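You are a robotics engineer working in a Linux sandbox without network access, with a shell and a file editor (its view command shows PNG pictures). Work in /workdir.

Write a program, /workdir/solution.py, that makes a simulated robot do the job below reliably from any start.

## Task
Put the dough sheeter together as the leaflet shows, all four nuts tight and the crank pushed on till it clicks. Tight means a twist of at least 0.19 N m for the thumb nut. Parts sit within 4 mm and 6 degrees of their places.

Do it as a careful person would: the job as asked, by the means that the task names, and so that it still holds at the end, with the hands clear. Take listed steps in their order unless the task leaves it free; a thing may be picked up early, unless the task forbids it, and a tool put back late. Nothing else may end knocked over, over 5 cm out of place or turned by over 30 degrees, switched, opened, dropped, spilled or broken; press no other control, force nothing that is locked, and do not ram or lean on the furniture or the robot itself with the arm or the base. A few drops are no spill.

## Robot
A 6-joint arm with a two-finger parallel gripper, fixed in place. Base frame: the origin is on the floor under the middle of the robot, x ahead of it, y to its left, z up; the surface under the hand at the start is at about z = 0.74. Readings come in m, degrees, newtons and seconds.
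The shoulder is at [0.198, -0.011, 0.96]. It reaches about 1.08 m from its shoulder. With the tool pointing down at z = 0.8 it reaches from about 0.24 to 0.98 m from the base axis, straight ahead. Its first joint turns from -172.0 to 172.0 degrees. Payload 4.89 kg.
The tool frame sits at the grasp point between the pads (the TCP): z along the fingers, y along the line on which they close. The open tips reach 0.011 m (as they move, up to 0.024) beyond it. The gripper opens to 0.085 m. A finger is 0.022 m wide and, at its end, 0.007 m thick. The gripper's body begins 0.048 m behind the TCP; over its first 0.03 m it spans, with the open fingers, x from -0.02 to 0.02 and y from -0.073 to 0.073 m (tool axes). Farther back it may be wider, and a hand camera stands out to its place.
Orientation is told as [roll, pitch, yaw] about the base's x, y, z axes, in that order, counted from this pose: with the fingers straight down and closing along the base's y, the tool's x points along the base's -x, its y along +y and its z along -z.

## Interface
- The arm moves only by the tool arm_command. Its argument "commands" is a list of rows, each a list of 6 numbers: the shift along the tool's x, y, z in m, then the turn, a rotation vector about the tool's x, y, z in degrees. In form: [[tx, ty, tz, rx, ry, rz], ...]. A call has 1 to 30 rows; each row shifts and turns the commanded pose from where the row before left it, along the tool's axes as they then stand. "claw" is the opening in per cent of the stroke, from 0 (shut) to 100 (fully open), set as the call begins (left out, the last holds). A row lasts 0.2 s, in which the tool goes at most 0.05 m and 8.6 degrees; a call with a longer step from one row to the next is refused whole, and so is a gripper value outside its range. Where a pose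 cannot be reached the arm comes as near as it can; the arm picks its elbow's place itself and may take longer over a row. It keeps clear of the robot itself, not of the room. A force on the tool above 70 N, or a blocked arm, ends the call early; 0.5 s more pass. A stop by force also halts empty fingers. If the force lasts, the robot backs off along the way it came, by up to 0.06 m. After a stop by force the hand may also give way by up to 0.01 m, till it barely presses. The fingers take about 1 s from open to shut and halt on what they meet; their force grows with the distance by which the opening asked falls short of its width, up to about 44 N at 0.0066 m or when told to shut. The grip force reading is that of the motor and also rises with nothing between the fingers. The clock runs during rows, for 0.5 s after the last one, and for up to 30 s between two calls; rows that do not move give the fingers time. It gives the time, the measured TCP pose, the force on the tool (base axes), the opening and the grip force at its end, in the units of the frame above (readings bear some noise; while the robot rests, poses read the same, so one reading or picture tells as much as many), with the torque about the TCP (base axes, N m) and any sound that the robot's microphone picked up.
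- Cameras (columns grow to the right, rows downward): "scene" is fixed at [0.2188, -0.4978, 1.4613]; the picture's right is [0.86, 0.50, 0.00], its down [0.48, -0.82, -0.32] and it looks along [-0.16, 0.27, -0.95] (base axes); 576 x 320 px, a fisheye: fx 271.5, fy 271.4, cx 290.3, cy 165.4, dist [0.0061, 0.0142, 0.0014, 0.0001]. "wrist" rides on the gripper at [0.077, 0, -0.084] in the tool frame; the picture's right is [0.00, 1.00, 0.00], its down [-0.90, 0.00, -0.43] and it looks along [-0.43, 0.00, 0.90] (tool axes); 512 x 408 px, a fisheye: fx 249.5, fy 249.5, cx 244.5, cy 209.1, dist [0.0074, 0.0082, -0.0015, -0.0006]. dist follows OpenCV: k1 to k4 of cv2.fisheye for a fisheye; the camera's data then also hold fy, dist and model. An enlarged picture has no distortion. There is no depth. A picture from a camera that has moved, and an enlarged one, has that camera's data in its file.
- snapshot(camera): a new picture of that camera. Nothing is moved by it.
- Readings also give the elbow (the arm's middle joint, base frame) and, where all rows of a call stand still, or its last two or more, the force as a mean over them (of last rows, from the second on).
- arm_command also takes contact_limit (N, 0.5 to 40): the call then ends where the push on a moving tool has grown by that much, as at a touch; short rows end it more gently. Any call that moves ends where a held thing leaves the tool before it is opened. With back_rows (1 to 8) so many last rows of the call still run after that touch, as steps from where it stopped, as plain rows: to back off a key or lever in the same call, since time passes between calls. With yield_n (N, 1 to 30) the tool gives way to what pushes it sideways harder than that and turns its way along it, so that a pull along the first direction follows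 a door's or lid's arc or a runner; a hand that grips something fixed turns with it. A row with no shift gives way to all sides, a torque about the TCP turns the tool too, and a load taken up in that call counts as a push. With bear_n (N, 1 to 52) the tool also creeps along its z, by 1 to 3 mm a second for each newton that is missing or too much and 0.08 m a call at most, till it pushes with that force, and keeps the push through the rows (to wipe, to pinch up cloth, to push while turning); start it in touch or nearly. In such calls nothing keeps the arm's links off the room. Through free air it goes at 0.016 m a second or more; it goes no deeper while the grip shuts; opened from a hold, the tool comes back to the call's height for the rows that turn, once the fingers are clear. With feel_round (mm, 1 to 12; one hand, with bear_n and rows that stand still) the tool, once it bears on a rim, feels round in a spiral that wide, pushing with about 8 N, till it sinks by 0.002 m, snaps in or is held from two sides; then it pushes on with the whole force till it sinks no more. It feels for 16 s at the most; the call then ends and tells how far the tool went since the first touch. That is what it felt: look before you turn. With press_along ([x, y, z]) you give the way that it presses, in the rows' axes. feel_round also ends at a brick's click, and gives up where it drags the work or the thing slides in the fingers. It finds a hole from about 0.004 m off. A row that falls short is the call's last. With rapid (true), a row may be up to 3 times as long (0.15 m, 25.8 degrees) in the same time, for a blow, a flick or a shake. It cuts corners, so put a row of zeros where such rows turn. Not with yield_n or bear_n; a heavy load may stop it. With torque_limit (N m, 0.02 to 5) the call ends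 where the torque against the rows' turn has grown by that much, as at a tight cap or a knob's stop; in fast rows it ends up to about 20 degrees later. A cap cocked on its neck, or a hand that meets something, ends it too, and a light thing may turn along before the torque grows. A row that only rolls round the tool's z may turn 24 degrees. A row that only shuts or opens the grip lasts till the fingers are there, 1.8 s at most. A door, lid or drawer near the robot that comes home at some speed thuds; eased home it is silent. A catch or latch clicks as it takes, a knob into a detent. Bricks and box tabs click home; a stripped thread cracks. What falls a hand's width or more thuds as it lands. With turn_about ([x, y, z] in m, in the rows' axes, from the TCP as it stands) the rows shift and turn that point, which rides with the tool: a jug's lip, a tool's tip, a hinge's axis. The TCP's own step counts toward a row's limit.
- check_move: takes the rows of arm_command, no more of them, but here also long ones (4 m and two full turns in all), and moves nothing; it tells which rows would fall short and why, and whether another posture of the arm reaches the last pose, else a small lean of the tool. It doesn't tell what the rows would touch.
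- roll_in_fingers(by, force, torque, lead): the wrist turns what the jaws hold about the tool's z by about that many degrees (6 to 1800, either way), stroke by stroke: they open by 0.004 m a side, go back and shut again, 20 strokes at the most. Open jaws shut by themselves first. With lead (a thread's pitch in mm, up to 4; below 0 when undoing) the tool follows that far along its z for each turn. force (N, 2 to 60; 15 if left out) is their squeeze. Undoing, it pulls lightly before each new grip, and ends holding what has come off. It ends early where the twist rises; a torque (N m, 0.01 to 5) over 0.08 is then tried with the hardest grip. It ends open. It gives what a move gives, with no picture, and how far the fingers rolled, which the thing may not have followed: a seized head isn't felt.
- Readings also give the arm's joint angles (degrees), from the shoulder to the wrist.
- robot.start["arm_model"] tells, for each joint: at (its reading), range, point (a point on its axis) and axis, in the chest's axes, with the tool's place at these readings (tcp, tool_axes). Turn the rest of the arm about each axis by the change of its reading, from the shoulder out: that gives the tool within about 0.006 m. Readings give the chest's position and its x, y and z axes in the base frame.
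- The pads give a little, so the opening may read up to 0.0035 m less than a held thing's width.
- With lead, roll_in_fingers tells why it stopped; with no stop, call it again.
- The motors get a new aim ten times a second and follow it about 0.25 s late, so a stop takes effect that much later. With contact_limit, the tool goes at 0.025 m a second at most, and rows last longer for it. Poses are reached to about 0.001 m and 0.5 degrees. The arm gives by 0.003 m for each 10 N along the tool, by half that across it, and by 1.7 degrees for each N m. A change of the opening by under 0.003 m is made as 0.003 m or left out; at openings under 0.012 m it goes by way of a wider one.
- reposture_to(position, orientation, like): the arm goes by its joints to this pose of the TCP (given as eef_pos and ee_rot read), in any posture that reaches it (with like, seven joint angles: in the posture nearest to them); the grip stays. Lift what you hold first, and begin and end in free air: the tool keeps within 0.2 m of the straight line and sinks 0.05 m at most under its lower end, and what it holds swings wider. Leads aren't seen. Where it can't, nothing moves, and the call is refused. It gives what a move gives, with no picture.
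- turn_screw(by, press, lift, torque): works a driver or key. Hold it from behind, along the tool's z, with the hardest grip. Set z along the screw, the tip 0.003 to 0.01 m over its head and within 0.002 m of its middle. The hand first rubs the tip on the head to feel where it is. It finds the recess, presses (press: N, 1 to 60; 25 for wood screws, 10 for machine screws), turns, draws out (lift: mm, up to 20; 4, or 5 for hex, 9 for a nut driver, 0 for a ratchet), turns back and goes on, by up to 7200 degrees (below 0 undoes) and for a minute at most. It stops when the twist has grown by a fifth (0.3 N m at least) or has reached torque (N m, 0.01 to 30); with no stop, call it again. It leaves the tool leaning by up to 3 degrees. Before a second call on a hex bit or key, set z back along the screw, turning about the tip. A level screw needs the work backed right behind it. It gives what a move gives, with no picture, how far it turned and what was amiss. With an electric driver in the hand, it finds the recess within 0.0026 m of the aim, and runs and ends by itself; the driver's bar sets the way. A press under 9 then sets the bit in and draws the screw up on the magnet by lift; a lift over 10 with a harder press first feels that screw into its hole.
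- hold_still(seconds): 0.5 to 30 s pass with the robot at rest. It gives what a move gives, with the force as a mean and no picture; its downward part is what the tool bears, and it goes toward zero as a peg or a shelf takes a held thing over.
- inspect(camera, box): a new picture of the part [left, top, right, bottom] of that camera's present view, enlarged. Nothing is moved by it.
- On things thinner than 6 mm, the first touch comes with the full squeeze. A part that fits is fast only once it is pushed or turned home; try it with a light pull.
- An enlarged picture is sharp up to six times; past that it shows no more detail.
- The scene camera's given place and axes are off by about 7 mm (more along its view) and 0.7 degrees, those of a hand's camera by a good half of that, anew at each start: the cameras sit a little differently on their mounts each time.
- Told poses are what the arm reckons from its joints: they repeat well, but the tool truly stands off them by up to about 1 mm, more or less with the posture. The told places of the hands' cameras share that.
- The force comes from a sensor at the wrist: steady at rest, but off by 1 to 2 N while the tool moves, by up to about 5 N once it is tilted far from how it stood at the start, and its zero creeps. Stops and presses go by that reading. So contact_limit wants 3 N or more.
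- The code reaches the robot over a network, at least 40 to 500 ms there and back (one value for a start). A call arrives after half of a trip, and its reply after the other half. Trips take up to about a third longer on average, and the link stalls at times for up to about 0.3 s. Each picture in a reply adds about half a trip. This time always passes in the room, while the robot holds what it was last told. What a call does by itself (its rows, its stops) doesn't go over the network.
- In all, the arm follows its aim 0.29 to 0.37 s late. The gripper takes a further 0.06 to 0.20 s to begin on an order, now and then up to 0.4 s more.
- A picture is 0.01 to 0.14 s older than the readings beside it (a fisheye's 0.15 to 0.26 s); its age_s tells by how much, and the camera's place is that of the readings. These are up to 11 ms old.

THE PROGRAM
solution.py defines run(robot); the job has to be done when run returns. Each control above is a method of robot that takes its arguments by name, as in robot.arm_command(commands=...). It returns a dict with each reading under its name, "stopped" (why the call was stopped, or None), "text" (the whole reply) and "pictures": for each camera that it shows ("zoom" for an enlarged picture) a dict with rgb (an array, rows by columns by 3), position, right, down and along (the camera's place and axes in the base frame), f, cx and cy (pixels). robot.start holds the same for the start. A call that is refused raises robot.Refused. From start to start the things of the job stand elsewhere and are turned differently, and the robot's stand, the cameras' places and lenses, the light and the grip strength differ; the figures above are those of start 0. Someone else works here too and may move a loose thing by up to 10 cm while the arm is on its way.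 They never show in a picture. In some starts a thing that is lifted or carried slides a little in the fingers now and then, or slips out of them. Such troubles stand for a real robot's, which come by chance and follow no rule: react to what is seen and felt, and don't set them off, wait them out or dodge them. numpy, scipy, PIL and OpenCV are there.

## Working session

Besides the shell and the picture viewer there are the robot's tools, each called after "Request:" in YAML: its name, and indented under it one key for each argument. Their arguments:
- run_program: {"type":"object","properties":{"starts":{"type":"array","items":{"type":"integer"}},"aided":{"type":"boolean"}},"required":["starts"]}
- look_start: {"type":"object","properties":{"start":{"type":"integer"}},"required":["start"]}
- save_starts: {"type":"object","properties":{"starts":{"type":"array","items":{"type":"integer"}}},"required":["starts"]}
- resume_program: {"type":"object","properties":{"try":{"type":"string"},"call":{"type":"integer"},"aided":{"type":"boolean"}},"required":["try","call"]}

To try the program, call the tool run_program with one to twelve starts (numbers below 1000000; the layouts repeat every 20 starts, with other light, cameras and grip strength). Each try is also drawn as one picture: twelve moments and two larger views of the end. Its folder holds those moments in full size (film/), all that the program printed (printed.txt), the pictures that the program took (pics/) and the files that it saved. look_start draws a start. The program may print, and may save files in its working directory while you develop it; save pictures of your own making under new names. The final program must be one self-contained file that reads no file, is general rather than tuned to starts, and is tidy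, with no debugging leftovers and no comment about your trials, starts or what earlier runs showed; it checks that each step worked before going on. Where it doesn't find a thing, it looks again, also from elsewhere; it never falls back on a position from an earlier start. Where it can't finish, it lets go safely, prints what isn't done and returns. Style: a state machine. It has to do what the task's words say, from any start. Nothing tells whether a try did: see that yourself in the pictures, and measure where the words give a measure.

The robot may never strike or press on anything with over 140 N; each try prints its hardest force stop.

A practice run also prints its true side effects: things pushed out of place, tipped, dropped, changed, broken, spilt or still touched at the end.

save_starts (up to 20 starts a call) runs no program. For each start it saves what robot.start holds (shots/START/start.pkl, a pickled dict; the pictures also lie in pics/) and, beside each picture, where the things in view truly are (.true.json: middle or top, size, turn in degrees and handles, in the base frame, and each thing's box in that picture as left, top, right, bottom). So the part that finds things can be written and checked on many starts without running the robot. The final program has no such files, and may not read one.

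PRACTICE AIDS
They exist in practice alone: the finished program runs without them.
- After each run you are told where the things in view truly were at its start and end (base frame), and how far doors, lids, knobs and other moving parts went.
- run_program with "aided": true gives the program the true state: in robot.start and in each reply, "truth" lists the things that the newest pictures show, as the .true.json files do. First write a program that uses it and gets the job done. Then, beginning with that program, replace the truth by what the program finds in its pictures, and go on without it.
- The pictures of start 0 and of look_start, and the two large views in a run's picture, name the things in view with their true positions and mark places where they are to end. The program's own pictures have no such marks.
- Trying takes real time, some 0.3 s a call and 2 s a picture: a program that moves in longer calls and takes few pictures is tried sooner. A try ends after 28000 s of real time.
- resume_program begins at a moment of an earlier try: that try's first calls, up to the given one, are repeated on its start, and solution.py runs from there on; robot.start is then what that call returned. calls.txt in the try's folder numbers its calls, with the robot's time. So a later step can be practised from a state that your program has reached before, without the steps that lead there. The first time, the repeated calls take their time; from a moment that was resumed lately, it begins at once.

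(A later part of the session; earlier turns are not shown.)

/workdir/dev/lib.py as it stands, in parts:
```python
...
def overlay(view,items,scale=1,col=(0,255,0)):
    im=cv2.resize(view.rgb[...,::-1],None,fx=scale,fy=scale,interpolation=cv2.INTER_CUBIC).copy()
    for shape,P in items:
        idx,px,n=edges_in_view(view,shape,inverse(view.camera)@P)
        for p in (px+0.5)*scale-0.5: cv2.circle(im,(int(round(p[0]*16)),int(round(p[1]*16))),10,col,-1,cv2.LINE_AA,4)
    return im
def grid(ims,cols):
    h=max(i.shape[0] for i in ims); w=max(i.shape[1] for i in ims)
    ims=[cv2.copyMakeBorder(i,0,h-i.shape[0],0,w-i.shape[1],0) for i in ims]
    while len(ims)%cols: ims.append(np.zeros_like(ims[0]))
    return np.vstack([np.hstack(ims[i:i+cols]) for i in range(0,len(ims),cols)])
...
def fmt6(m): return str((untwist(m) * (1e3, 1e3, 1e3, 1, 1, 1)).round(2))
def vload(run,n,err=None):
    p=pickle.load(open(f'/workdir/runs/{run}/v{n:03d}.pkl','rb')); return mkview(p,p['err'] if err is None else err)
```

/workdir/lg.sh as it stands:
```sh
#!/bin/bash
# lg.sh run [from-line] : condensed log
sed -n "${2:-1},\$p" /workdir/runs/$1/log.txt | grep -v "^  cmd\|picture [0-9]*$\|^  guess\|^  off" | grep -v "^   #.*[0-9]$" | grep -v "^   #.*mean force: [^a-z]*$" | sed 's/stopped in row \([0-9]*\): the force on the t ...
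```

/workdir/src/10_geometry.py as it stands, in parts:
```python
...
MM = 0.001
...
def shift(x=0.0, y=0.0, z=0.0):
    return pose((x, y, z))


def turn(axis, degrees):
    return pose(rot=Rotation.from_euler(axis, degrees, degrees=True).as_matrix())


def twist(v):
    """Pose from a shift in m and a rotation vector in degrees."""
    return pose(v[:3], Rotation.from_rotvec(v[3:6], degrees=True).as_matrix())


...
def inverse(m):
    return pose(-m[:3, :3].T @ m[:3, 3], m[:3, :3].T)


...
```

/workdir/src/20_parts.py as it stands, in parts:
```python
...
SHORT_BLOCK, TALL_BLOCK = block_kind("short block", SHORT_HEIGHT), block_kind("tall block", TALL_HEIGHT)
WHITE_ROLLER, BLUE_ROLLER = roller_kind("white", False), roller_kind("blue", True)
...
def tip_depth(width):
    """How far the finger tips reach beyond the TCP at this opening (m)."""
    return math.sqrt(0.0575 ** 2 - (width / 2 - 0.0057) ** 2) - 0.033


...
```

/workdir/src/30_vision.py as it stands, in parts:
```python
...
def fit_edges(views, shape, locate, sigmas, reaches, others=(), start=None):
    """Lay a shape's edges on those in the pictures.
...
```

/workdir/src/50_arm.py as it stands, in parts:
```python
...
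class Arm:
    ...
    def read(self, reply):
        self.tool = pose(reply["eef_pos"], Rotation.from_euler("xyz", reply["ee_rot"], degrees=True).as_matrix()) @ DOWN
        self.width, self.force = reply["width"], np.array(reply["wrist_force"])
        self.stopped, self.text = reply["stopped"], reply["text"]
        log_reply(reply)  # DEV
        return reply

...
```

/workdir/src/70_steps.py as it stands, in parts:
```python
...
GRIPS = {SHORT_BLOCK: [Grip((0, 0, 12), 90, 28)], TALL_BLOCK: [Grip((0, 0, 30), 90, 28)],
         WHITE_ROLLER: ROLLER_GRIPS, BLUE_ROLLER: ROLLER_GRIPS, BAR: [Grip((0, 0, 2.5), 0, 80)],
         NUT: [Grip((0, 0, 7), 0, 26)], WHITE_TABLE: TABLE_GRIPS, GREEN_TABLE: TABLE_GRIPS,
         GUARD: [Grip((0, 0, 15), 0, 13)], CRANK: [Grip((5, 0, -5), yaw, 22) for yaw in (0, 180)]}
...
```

Request:
run_program:
  starts: [0,1,2,4]

```text
start 0: the program ran to its end; ended at 247 s after 149 calls; force stops 0; side effects: sh roller blue is still touched; picture: runs/019_start0/film.png
truly, at the start (base frame, m): sheeter frame middle [0.435, -0.435, 0.811], turned -135.0 degrees; short bearing block middle [0.428, -0.219, 0.752], turned -39.0 degrees; tall bearing block middle [0.493, -0.039, 0.763], turned -130.0 degrees; clamp bar middle [0.74, -0.402, 0.751], turned 49.0 degrees; short bearing block middle [0.24, -0.409, 0.752], turned -55.0 degrees; tall bearing block middle [0.291, -0.813, 0.763], turned 27.0 degrees; clamp bar middle [0.375, -0.247, 0.751], turned 63.0 degrees; white roller middle [0.59, -0.154, 0.771], turned -49.0 degrees; blue roller middle [0.53, -0.095, 0.771], turned -49.0 degrees; green dough table middle [0.671, -0.22, 0.753], turned 39.0 degrees; white dough table middle [0.278, -0.607, 0.753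], turned -141.0 degrees; finger guard middle [0.072, -0.566, 0.756], turned 55.0 degrees; thumb nut middle [0.581, -0.326, 0.749], turned -2.0 degrees; thumb nut middle [0.693, -0.34, 0.749], turned -17.0 degrees; thumb nut middle [0.518, -0.555, 0.749], turned -140.0 degrees; thumb nut middle [0.263, -0.471, 0.749], turned 44.0 degrees
truly, at the end (base frame, m): sheeter frame middle [0.435, -0.435, 0.811], turned -135.0 degrees; tall bearing block middle [0.38, -0.49, 0.833], turned -134.0 degrees; clamp bar middle [0.74, -0.402, 0.751], turned 49.0 degrees; tall bearing block middle [0.49, -0.38, 0.833], turned 45.0 degrees; clamp bar middle [0.375, -0.247, 0.751], turned 63.0 degrees; white roller middle [0.59, -0.154, 0.771], turned -49.0 degrees; blue roller middle [0.433, -0.437, 0.849], turned -45.0 degrees; green dough table middle [0.671, -0.22, 0.753], turned 39.0 degrees; white dough table middle [0.278, -0.607, 0.753], turned -141.0 degrees; finger guard middle [0.072, -0.566, 0.756], turned 55.0 degrees; thumb nut middle [0.518, -0.555, 0.749], turned -140.0 degrees; thumb nut middle [0.263, -0.471, 0.749], turned 44.0 degrees; sheeter crank middle [0.301, -0.292, 0.751], turned -36.0 degrees; sheeter leaflet middle [0.644, -0.671, 0.873], turned -134.0 degrees; roller rest middle [0.56, -0.125, 0.757], turned -139.0 degrees
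stuck

start 1: the program ran to its end; ended at 162 s after 96 calls; force stops 0; side effects: none; picture: runs/019_start1/film.png
truly, at the start (base frame, m): sheeter frame middle [0.442, -0.438, 0.811], turned -130.0 degrees; short bearing block middle [0.432, -0.249, 0.752], turned 114.0 degrees; tall bearing block middle [0.185, -0.376, 0.763], turned 80.0 degrees; clamp bar middle [0.517, -0.294, 0.751], turned -122.0 degrees; short bearing block middle [0.136, -0.479, 0.752], turned -35.0 degrees; tall bearing block middle [0.302, -0.569, 0.763], turned -179.0 degrees; clamp bar middle [0.24, -0.733, 0.751], turned 96.0 degrees; white roller middle [0.624, -0.133, 0.771], turned -15.0 degrees; blue roller middle [0.541, -0.117, 0.771], turned -15.0 degrees; green dough table middle [0.775, -0.366, 0.753], turned -76.0 degrees; white dough table middle [0.165, -0.636, 0.753], turned -131.0 degrees; finger guard middle [0.03, -0.574, 0.756], turned -136.0 degrees; thumb nut middle [0.392, -0.601, 0.749], turned 75.0 degrees; thumb nut middle [0.63, -0.297, 0.749], turned -64.0 degrees; thumb nut middle [0.624, -0.471, 0.749], turned 102.0 degrees; thumb nut middle [0.251, -0.489, 0.749], turned 141.0 degrees
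truly, at the end (base frame, m): sheeter frame middle [0.442, -0.438, 0.811], turned -130.0 degrees; short bearing block middle [0.492, -0.379, 0.797], turned 50.0 degrees; tall bearing block middle [0.185, -0.376, 0.763], turned 80.0 degrees; clamp bar middle [0.517, -0.294, 0.751], turned -122.0 degrees; short bearing block middle [0.391, -0.498, 0.797], turned 50.0 degrees; tall bearing block middle [0.409, -0.57, 0.761], turned 51.0 degrees; clamp bar middle [0.24, -0.733, 0.751], turned 96.0 degrees; white roller middle [0.624, -0.133, 0.771], turned -15.0 degrees; blue roller middle [0.541, -0.117, 0.771], turned -15.0 degrees; green dough table middle [0.775, -0.366, 0.753], turned -76.0 degrees; white dough table middle [0.165, -0.636, 0.753], turned -131.0 degrees; finger guard middle [0.03, -0.574, 0.756], turned -136.0 degrees; thumb nut middle [0.391, -0.603, 0.749], turned 73.0 degrees; thumb nut middle [0.63, -0.297, 0.749], turned -64.0 degrees; thumb nut middle [0.624, -0.471, 0.749], turned 102.0 degrees; thumb nut middle [0.251, -0.489, 0.749], turned 141.0 degrees
the arm was stopped: stopped in row 8: the held thing left the tool; the commanded pose is now the measured one

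start 2: the program ran to its end; ended at 127 s after 82 calls; force stops 0; side effects: sh short1 is still touched; picture: runs/019_start2/film.png
truly, at the start (base frame, m): sheeter frame middle [0.611, -0.574, 0.811], turned -46.0 degrees; short bearing block middle [0.573, -0.329, 0.752], turned -116.0 degrees; tall bearing block middle [0.642, -0.401, 0.763], turned -152.0 degrees; clamp bar middle [0.704, -0.465, 0.751], turned -139.0 degrees; short bearing block middle [0.227, -0.53, 0.752], turned 161.0 degrees; tall bearing block middle [0.396, -0.511, 0.763], turned -10.0 degrees; clamp bar middle [0.412, -0.881, 0.751], turned -56.0 degrees; white roller middle [0.735, -0.186, 0.771], turned -40.0 degrees; blue roller middle [0.667, -0.136, 0.771], turned -40.0 degrees; green dough table middle [0.841, -0.258, 0.753], turned 49.0 degrees; white dough table middle [0.296, -0.733, 0.753], turned 53.0 degrees; finger guard middle [0.13, -0.708, 0.756], turned 55.0 degrees; thumb nut middle [0.418, -0.4, 0.749], turned -139.0 degrees; thumb nut middle [0.738, -0.407, 0.749], turned -155.0 degrees; thumb nut middle [0.341, -0.42, 0.749], turned -66.0 degrees; thumb nut middle [0.39, -0.6, 0.749], turned 14.0 degrees
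truly, at the end (base frame, m): sheeter frame middle [0.611, -0.574, 0.811], turned -46.0 degrees; short bearing block middle [0.557, -0.517, 0.797], turned 134.0 degrees; tall bearing block middle [0.642, -0.401, 0.763], turned -152.0 degrees; clamp bar middle [0.704, -0.465, 0.751], turned -139.0 degrees; short bearing block middle [0.666, -0.629, 0.86], turned 134.0 degrees; tall bearing block middle [0.396, -0.511, 0.763], turned -10.0 degrees; clamp bar middle [0.412, -0.881, 0.751], turned -56.0 degrees; white roller middle [0.735, -0.186, 0.771], turned -40.0 degrees; blue roller middle [0.667, -0.136, 0.771], turned -40.0 degrees; green dough table middle [0.841, -0.258, 0.753], turned 49.0 degrees; white dough table middle [0.296, -0.733, 0.753], turned 53.0 degrees; finger guard middle [0.13, -0.708, 0.756], turned 55.0 degrees; thumb nut middle [0.418, -0.4, 0.749], turned -139.0 degrees; thumb nut middle [0.738, -0.407, 0.749], turned -155.0 degrees; thumb nut middle [0.341, -0.42, 0.749], turned -66.0 degrees; thumb nut middle [0.39, -0.6, 0.749], turned 14.0 degrees
stuck

start 4: the program ran to its end; ended at 370 s after 234 calls; force stops 0; side effects: none; picture: runs/019_start4/film.png
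truly, at the start (base frame, m): sheeter frame middle [0.498, -0.506, 0.811], turned -77.0 degrees; short bearing block middle [0.556, -0.283, 0.752], turned -137.0 degrees; tall bearing block middle [0.381, -0.279, 0.763], turned 53.0 degrees; clamp bar middle [0.77, -0.358, 0.751], turned 146.0 degrees; short bearing block middle [0.258, -0.404, 0.752], turned -59.0 degrees; tall bearing block middle [0.174, -0.431, 0.763], turned -68.0 degrees; clamp bar middle [0.387, -0.664, 0.751], turned -2.0 degrees; white roller middle [0.657, -0.119, 0.771], turned -45.0 degrees; blue roller middle [0.592, -0.065, 0.771], turned -45.0 degrees; green dough table middle [0.681, -0.295, 0.753], turned -122.0 degrees; white dough table middle [0.22, -0.673, 0.753], turned -135.0 degrees; finger guard middle [0.119, -0.596, 0.756], turned 24.0 degrees; thumb nut middle [0.517, -0.226, 0.749], turned 89.0 degrees; thumb nut middle [0.714, -0.465, 0.749], turned 36.0 degrees; thumb nut middle [0.337, -0.813, 0.749], turned 74.0 degrees; thumb nut middle [0.33, -0.567, 0.749], turned 132.0 degrees
truly, at the end (base frame, m): sheeter frame middle [0.498, -0.506, 0.811], turned -77.0 degrees; clamp bar middle [0.516, -0.582, 0.868], turned 104.0 degrees; tall bearing block middle [0.517, -0.581, 0.833], turned 104.0 degrees; clamp bar middle [0.48, -0.429, 0.868], turned -77.0 degrees; white roller middle [0.657, -0.119, 0.771], turned -45.0 degrees; blue roller middle [0.499, -0.508, 0.849], turned -166.0 degrees; green dough table middle [0.681, -0.295, 0.753], turned -122.0 degrees; white dough table middle [0.22, -0.673, 0.753], turned -135.0 degrees; finger guard middle [0.119, -0.596, 0.756], turned 24.0 degrees; thumb nut middle [0.517, -0.226, 0.749], turned 89.0 degrees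; thumb nut middle [0.714, -0.465, 0.749], turned 36.0 degrees; thumb nut middle [0.337, -0.813, 0.749], turned 74.0 degrees; thumb nut middle [0.33, -0.567, 0.749], turned 132.0 degrees; sheeter crank middle [0.53, -0.636, 0.816], turned -173.0 degrees; sheeter leaflet middle [0.719, -0.671, 0.873], turned -136.0 degrees
```

```bash
cd /workdir; sed -n 33,46p /tmp/top.txt | cut -c1-90; for r in runs/019*; do echo $r $(stat -c %y $r/state0000.pkl $r/log.txt| cut -c12-19); done
```

```text
top - 20:24:25 up 11:05,  0 users,  load average: 1.65, 0.57, 0.19
Tasks: 98 total, 1 running, 97 sleep, 0 d-sleep, 0 stopped, 0 zombie
%Cpu(s):  0.7 us,  0.7 sy,  0.0 ni, 96.8 id,  0.0 wa,  0.0 hi,  0.2 si,  1.7 st 
MiB Mem :   3984.7 total,   2937.5 free,    886.5 used,    397.5 buff/cache     
MiB Swap:      0.0 total,      0.0 free,      0.0 used.   3098.2 avail Mem 

  PID USER      PR  NI    VIRT    RES    SHR S  %CPU  %MEM     TIME+ COMMAND
  443 root      20   0   27764  22184   5644 S   1.0   0.5   4:25.17 python3.13
    1 root      10 -10   69840  16988  10196 S   0.7   0.4   2:19.73 process_a+
 3205 root      20   0       0      0      0 I   0.3   0.0   0:07.68 kdamond.0
 3833 agent     20   0   19152  15464   8760 S   0.3   0.4   0:00.34 python3.13
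 3840 agent     20   0  551704 171144  51424 S   0.3   4.2   0:16.70 python3.13
 3846 agent     20   0   19156  15484   8776 S   0.3   0.4   0:00.32 python3.13
 3851 agent     20   0  549852 169260  51704 S   0.3   4.1   0:16.19 python3.13
runs/019_start0 20:22:37 20:28:35
runs/019_start1 20:22:37 20:26:14
runs/019_start2 20:22:37 20:25:33
runs/019_start4 20:22:37 20:32:56
```

```bash
cd /workdir; for s in 0 1 2; do echo "--- $s"; ./lg.sh 019_start$s 1 250| tail -14 | grep -v "^== \(pick\|insert\|release\|approach\)"; done; echo --- 4; n=$(grep -n "choose_part crank" runs/019_start4/log.txt | head -1 | cut -d: -f1); ./lg.sh 019_start4 $n 330 | grep -v "^== \(pick\|carry\|align\|insert\|release\|approach\)"; tail -3 runs/019_start1/log.txt | cut -c1-150
```

```text
--- 0
== carry blue roller call 137
  held 0.71 [ 0.73 -0.67 -0.79 -0.12 -0.24 -0.15]
== align blue roller call 141
  held 0.68 [-0.02  0.06  0.04 -0.    0.05 -0.02]
  frame 0.81 [ 0.25 -0.16  0.01 -0.13 -0.02 -0.15]
   #146 t=242.6 [0.4415, -0.4296, 0.8638] [0.0, 0.8, 44.7] F [-0.5, 0.9, -1.1] M [-0.03, -0.02, 0.0] w 0.0432 43.2 q6 -106.3 CONTACT row 12
  at [-0.3   0.41  5.86  0.04 -0.63 -0.11] [-0.5  0.9 -1.1]
   #147 t=244.1 [0.4415, -0.4296, 0.8638] [-0.1, 0.8, 44.8] F [-0.2, 0.8, -2.2] M [-0.04, 0.0, -0.01] w 0.0432 43.3 q6 -106.3 CONTACT row 5
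  at [-0.31  0.44  5.86  0.14 -0.63 -0.01] [-0.2  0.8 -2.2]
   #148 t=245.5 [0.4415, -0.4296, 0.8638] [-0.1, 0.8, 44.8] F [-0.3, 1.4, -1.4] M [-0.1, 0.05, -0.02] w 0.0432 42.9 q6 -106.4 CONTACT row 5
  at [-0.31  0.44  5.86  0.14 -0.63 -0.01] [-0.3  1.4 -1.4]
   #149 t=247.0 [0.4415, -0.4296, 0.8638] [-0.2, 0.8, 44.8] F [-0.1, 1.1, -2.5] M [-0.06, -0.02, -0.02] w 0.0432 43.0 q6 -106.4 CONTACT row 5
  at [-0.31  0.46  5.86  0.24 -0.63 -0.01] [-0.1  1.1 -2.5]
--- 1
  at [ 0.45  1.04 -0.31  0.1  -0.09 -0.05] [-0.4  1.9  6. ]
  placed 0.97 [0.16 0.02 0.17 0.13 0.87 0.12]
== choose_part tall block call 83
  grip 7.9 0.046 6.9
  track tall block 0.91 [-0.66  0.27 -0.01  0.    0.    0.08]
  track tall block 0.94 [ 0.2  -0.33 -0.07  0.    0.    0.11]
  gripped 0.0281 [-0.16 -0.03 -0.11  0.    0.   -0.28]
== carry tall block call 92
  held 0.82 [-0.89  0.04  1.11 -0.06 -0.24 -0.01]
   #96 t=161.7 [0.3102, -0.5597, 0.9804] [0.0, -0.3, -86.1] F [0.5, -0.8, -0.5] M [0.1, 0.06, 0.0] w 0.0 27.8 q6 7.6 heard: thud stopped in row 8: the held thing left the tool; the commanded pose is now the measured one
--- 2
== carry short block call 70
  held 0.56 [-0.51  0.64  1.74  0.11  6.52  0.35]
== align short block call 74
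  held 0.6 [-0.51 -0.07  0.65  0.1   2.83  0.09]
  frame 0.72 [-0.62  0.21 -0.45 -0.14  0.1  -0.05]
   #79 t=123.1 [0.6681, -0.6272, 0.8849] [0.5, -9.1, -136.1] F [-1.1, -0.4, 1.1] M [0.03, -0.19, 0.04] w 0.028 30.2 q6 83.7 CONTACT row 8
  at [-0.46  0.06 62.01 -0.35  0.33 -0.19] [-1.1 -0.4  1.1]
   #80 t=124.5 [0.6681, -0.6272, 0.8848] [0.5, -9.0, -136.1] F [-0.8, -1.0, 2.4] M [0.16, -0.19, -0.02] w 0.028 29.3 q6 83.7 CONTACT row 4
  at [-0.46 -0.01 61.9  -0.45  0.33 -0.19] [-0.8 -1.   2.4]
   #81 t=125.8 [0.6681, -0.6273, 0.8847] [0.5, -9.0, -136.1] F [-0.9, -0.4, 2.9] M [0.11, -0.16, -0.01] w 0.028 29.9 q6 83.7 CONTACT row 4
  at [-0.53  0.06 61.8  -0.45  0.33 -0.19] [-0.9 -0.4  2.9]
   #82 t=127.2 [0.6681, -0.6273, 0.8846] [0.5, -9.0, -136.1] F [-1.3, -0.4, 2.8] M [0.13, -0.22, -0.03] w 0.028 29.9 q6 83.7 CONTACT row 4
  at [-0.53  0.06 61.7  -0.45  0.33 -0.19] [-1.3 -0.4  2.8]
--- 4
== choose_part crank call 196
  grip 7.1 0.04 2.2
  grip 7.1 0.04 0.6
  track crank 0.69 [ 0.18  0.67 -0.01  0.    0.   -0.28] crank 0.69 [ 0.18  0.67 -0.01  0.    0.   -0.28]
  track crank 0.74 [-0.38 -0.31  0.11  0.    0.   -0.09] crank 0.74 [-0.39 -0.31  0.12  0.    0.   -0.09]
  gripped 0.022 [ 0.12  0.52 -0.38  0.   -0.1   0.14]
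  held 0.66 [-0.41 -0.32  0.85 -0.01 -0.67  0.04]
  held 0.78 [ 0.06  0.02 -0.15 -0.17  0.75  0.06]
  frame 0.83 [-0.15 -0.11  0.21 -0.01  0.05 -0.06]
   #214 t=347.8 [0.5224, -0.6053, 0.8679] [-0.2, -0.2, -76.5] F [-0.7, 1.0, -0.3] M [-0.24, -0.03, 0.01] w 0.022 37.8 q6 13.8 heard: snap CONTACT row 14
  at [-1.45 -0.07 -0.37  0.14 -0.15  0.  ] [-0.7  1.  -0.3]
   #217 t=350.8 [0.5221, -0.6054, 0.8679] [-0.2, 0.0, -76.6] F [0.5, -1.7, -2.4] M [-0.23, -0.08, -0.03] w 0.022 37.8 q6 13.9 CONTACT row 5
  at [-1.49 -0.38 -0.35  0.14  0.05 -0.1 ] [ 0.5 -1.7 -2.4]
  at [-1.71 -0.25  0.47 -0.16 -0.95 -0.1 ] [  5.8 -20.4  -4.1]
  at [-1.68 -0.22  0.57 -0.36 -0.95 -0.1 ] [  5.6 -20.7  -3.9]
  at [-1.68 -0.22  0.57 -0.36 -0.95 -0.1 ] [  5.6 -20.9  -3.8]
  placed 0.44 [-0.53  1.2  -0.41  0.63 -0.85 -0.53]
  held 0.82 [-0.89  0.04  1.11 -0.06 -0.24 -0.01]
  cmd 21 [  96.8   242.6  -103.16    0.09    0.27  -47.95] {}
   #96 t=161.7 [0.3102, -0.5597, 0.9804] [0.0, -0.3, -86.1] F [0.5, -0.8, -0.5] M [0.1, 0.06, 0.0] w 0.0 27.8 q6 7.6 heard: thud stopped in row 8: the
```

```bash
cd /workdir; ls runs/019_start1/film/; python3 - <<'E'
import cv2,numpy as np
ims=[cv2.imread(f'/workdir/runs/019_start{s}/film.png')[600:1000,640:1280] for s in (1,2,4,0)]
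cv2.imwrite('/workdir/pics/m.png',np.vstack([np.hstack(ims[:2]),np.hstack(ims[2:])]))
E
```

```text
00_0s.png
01_12s.png
02_24s.png
03_36s.png
04_46s.png
05_70s.png
06_89s.png
07_104s.png
08_118s.png
09_136s.png
10_154s.png
11_162s.png
```

View /workdir/pics/m.png

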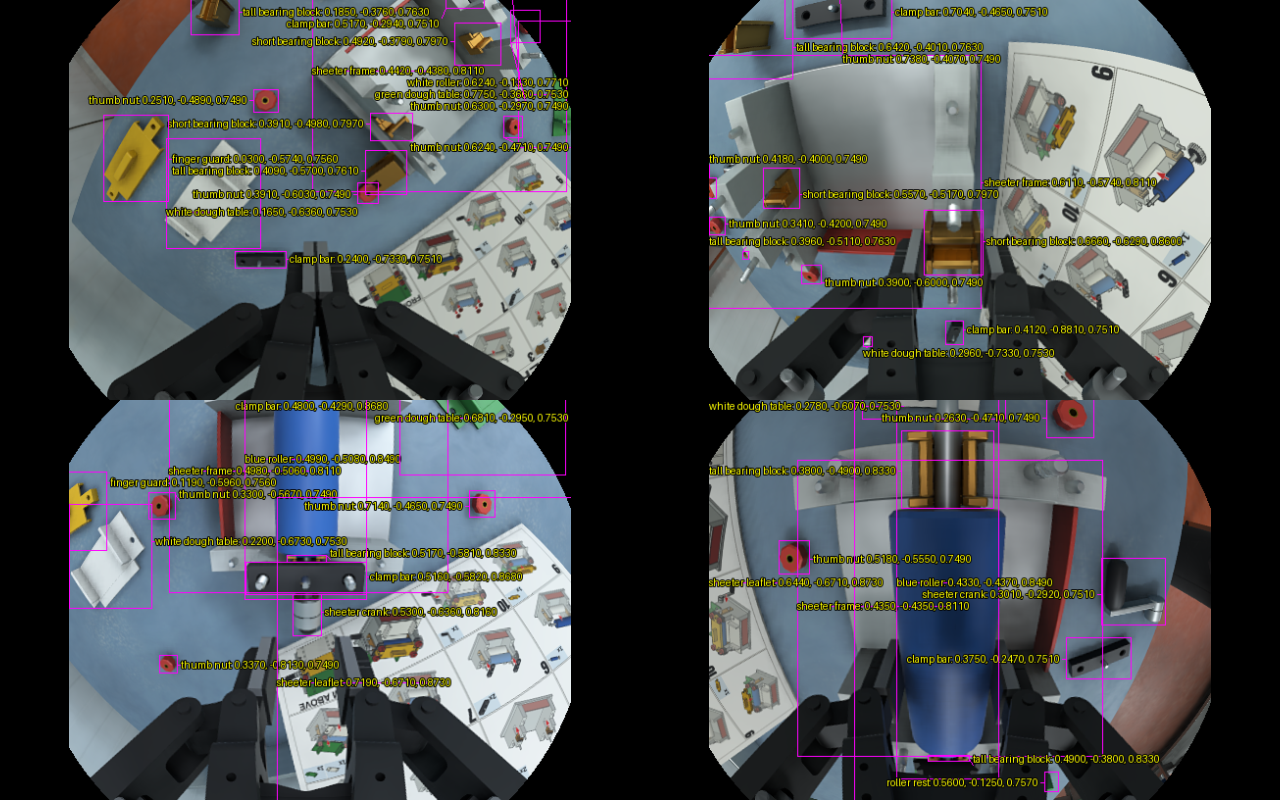

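```bash
cd /workdir; grep -B1 "  held" runs/019_start2/log.txt | grep picture | tail -2;  grep -B1 "  held" runs/019_start0/log.txt | grep picture | tail -2; cat > dev/t4.py <<'E'
exec(open('/workdir/dev/lib.py').read())
import itertools
def multi(view,kind,grip):
    held=inverse(grip.tool); pads=shift(z=tip_depth(grip.width)-0.006); start=inverse(view.camera)@view.tool@pads; res=[]
    def fit(rest,reaches):
        p,s=fit_edges([view],kind.shape,lambda p,k:start@twist(p)@rest,(2*MM,.5*MM,2*MM,.5,4,.7),reaches); return s,twist(p)@rest
    r0=inverse(pads)@held; t=time.time()
    for x,z,a in itertools.product((0,-5,5),(0,5,10),(0,-10,10,-20,20)):
        res.append(fit(shift(x*MM,0,z*MM)@turn('y',a)@r0,(3*MM,1.5*MM)))
    print('time',time.time()-t)
    top=[res[0]]+sorted(res,key=lambda r:-r[0])[:4]
    top=[fit(r,(1.5*MM,MM,.6*MM)) for s,r in top]
    for s,r in top: print(round(s,2),fmt6(r@inverse(r0)))
    return view.tool@pads@max(top,key=lambda r:r[0])[1]
ims=[]
for run,kind,ns in (('019_start2',SHORT_BLOCK,sys.argv[1:3]),('019_start0',BLUE_ROLLER,sys.argv[3:5])):
    for n in ns:
        v=vload(run,int(n)); P=multi(v,kind,GRIPS[kind][0])
        if kind is BLUE_ROLLER: print('other'); P2=multi(v,kind,GRIPS[kind][1])
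        ims.append(cv2.resize(overlay(v,[(kind.shape,P)]),(500,500),interpolation=cv2.INTER_AREA))
cv2.imwrite('/workdir/pics/m.png',grid(ims,2))
E
python3 dev/t4.py 24 26 42 44
```

```text
  #73 picture 24
  #77 picture 26
  #140 picture 42
  #144 picture 44
time 0.4466545581817627
0.7 [-3.21  0.47  5.19 -0.38  8.61  0.58]
0.91 [ 0.09  0.71  1.92 -0.27 -0.89  0.39]
0.7 [-3.21  0.47  5.19 -0.38  8.61  0.58]
0.7 [-3.27  0.47  5.26 -0.36  8.61  0.6 ]
0.69 [ 0.7   0.69  3.92 -0.69 -7.64  0.25]
time 0.34702086448669434
0.85 [-0.14  0.71  2.2  -0.09 -0.11  0.51]
0.85 [-0.14  0.71  2.2  -0.09 -0.11  0.51]
0.84 [ 0.26  0.73  1.84 -0.11 -1.34  0.45]
0.67 [-2.82  0.46  4.8  -0.14  8.89  0.61]
0.68 [ 0.69  0.74  3.93 -0.35 -7.54  0.23]
time 0.24982953071594238
0.35 [-0.84 -0.66 -0.88 -0.1   0.15 -0.16]
0.4 [-5.82 -0.61 -0.73 -0.09  1.07 -0.21]
0.4 [-5.98 -0.64 -0.54 -0.02  2.34 -0.08]
0.44 [-6.73 -0.63 -0.62 -0.01  0.88 -0.2 ]
0.37 [-8.91 -0.6  -0.39 -0.02  1.18 -0.22]
other
time 0.2525346279144287
0.71 [ 0.73 -0.68 -0.8  -0.17 -0.23 -0.14]
0.71 [ 0.73 -0.68 -0.8  -0.17 -0.23 -0.14]
0.59 [ 3.32 -0.7  -1.48 -0.21 -0.87 -0.14]
0.71 [ 0.73 -0.69 -0.8  -0.08 -0.23 -0.14]
0.47 [-3.44 -0.66  0.01 -0.06  1.15 -0.16]
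time 0.2586982250213623
0.34 [ 0.53 -0.81 -1.57 -0.1  -1.25  0.07]
0.35 [-4.26 -0.59 -0.71 -0.07  0.01 -0.22]
0.37 [ 6.03 -0.62 -0.73 -0.11  0.04 -0.16]
0.36 [-4.25 -0.59 -0.69 -0.02  0.04 -0.22]
0.34 [ 0.53 -0.81 -1.57 -0.1  -1.25  0.07]
other
time 0.25812554359436035
0.69 [ 0.71 -0.62 -0.74 -0.1  -0.19 -0.17]
0.69 [ 0.71 -0.62 -0.74 -0.1  -0.19 -0.17]
0.62 [ 4.65 -0.63 -1.67 -0.2  -1.47 -0.18]
0.69 [ 0.71 -0.62 -0.74  0.02 -0.19 -0.17]
0.51 [-2.69 -0.63  0.04 -0.01  0.89 -0.13]
```

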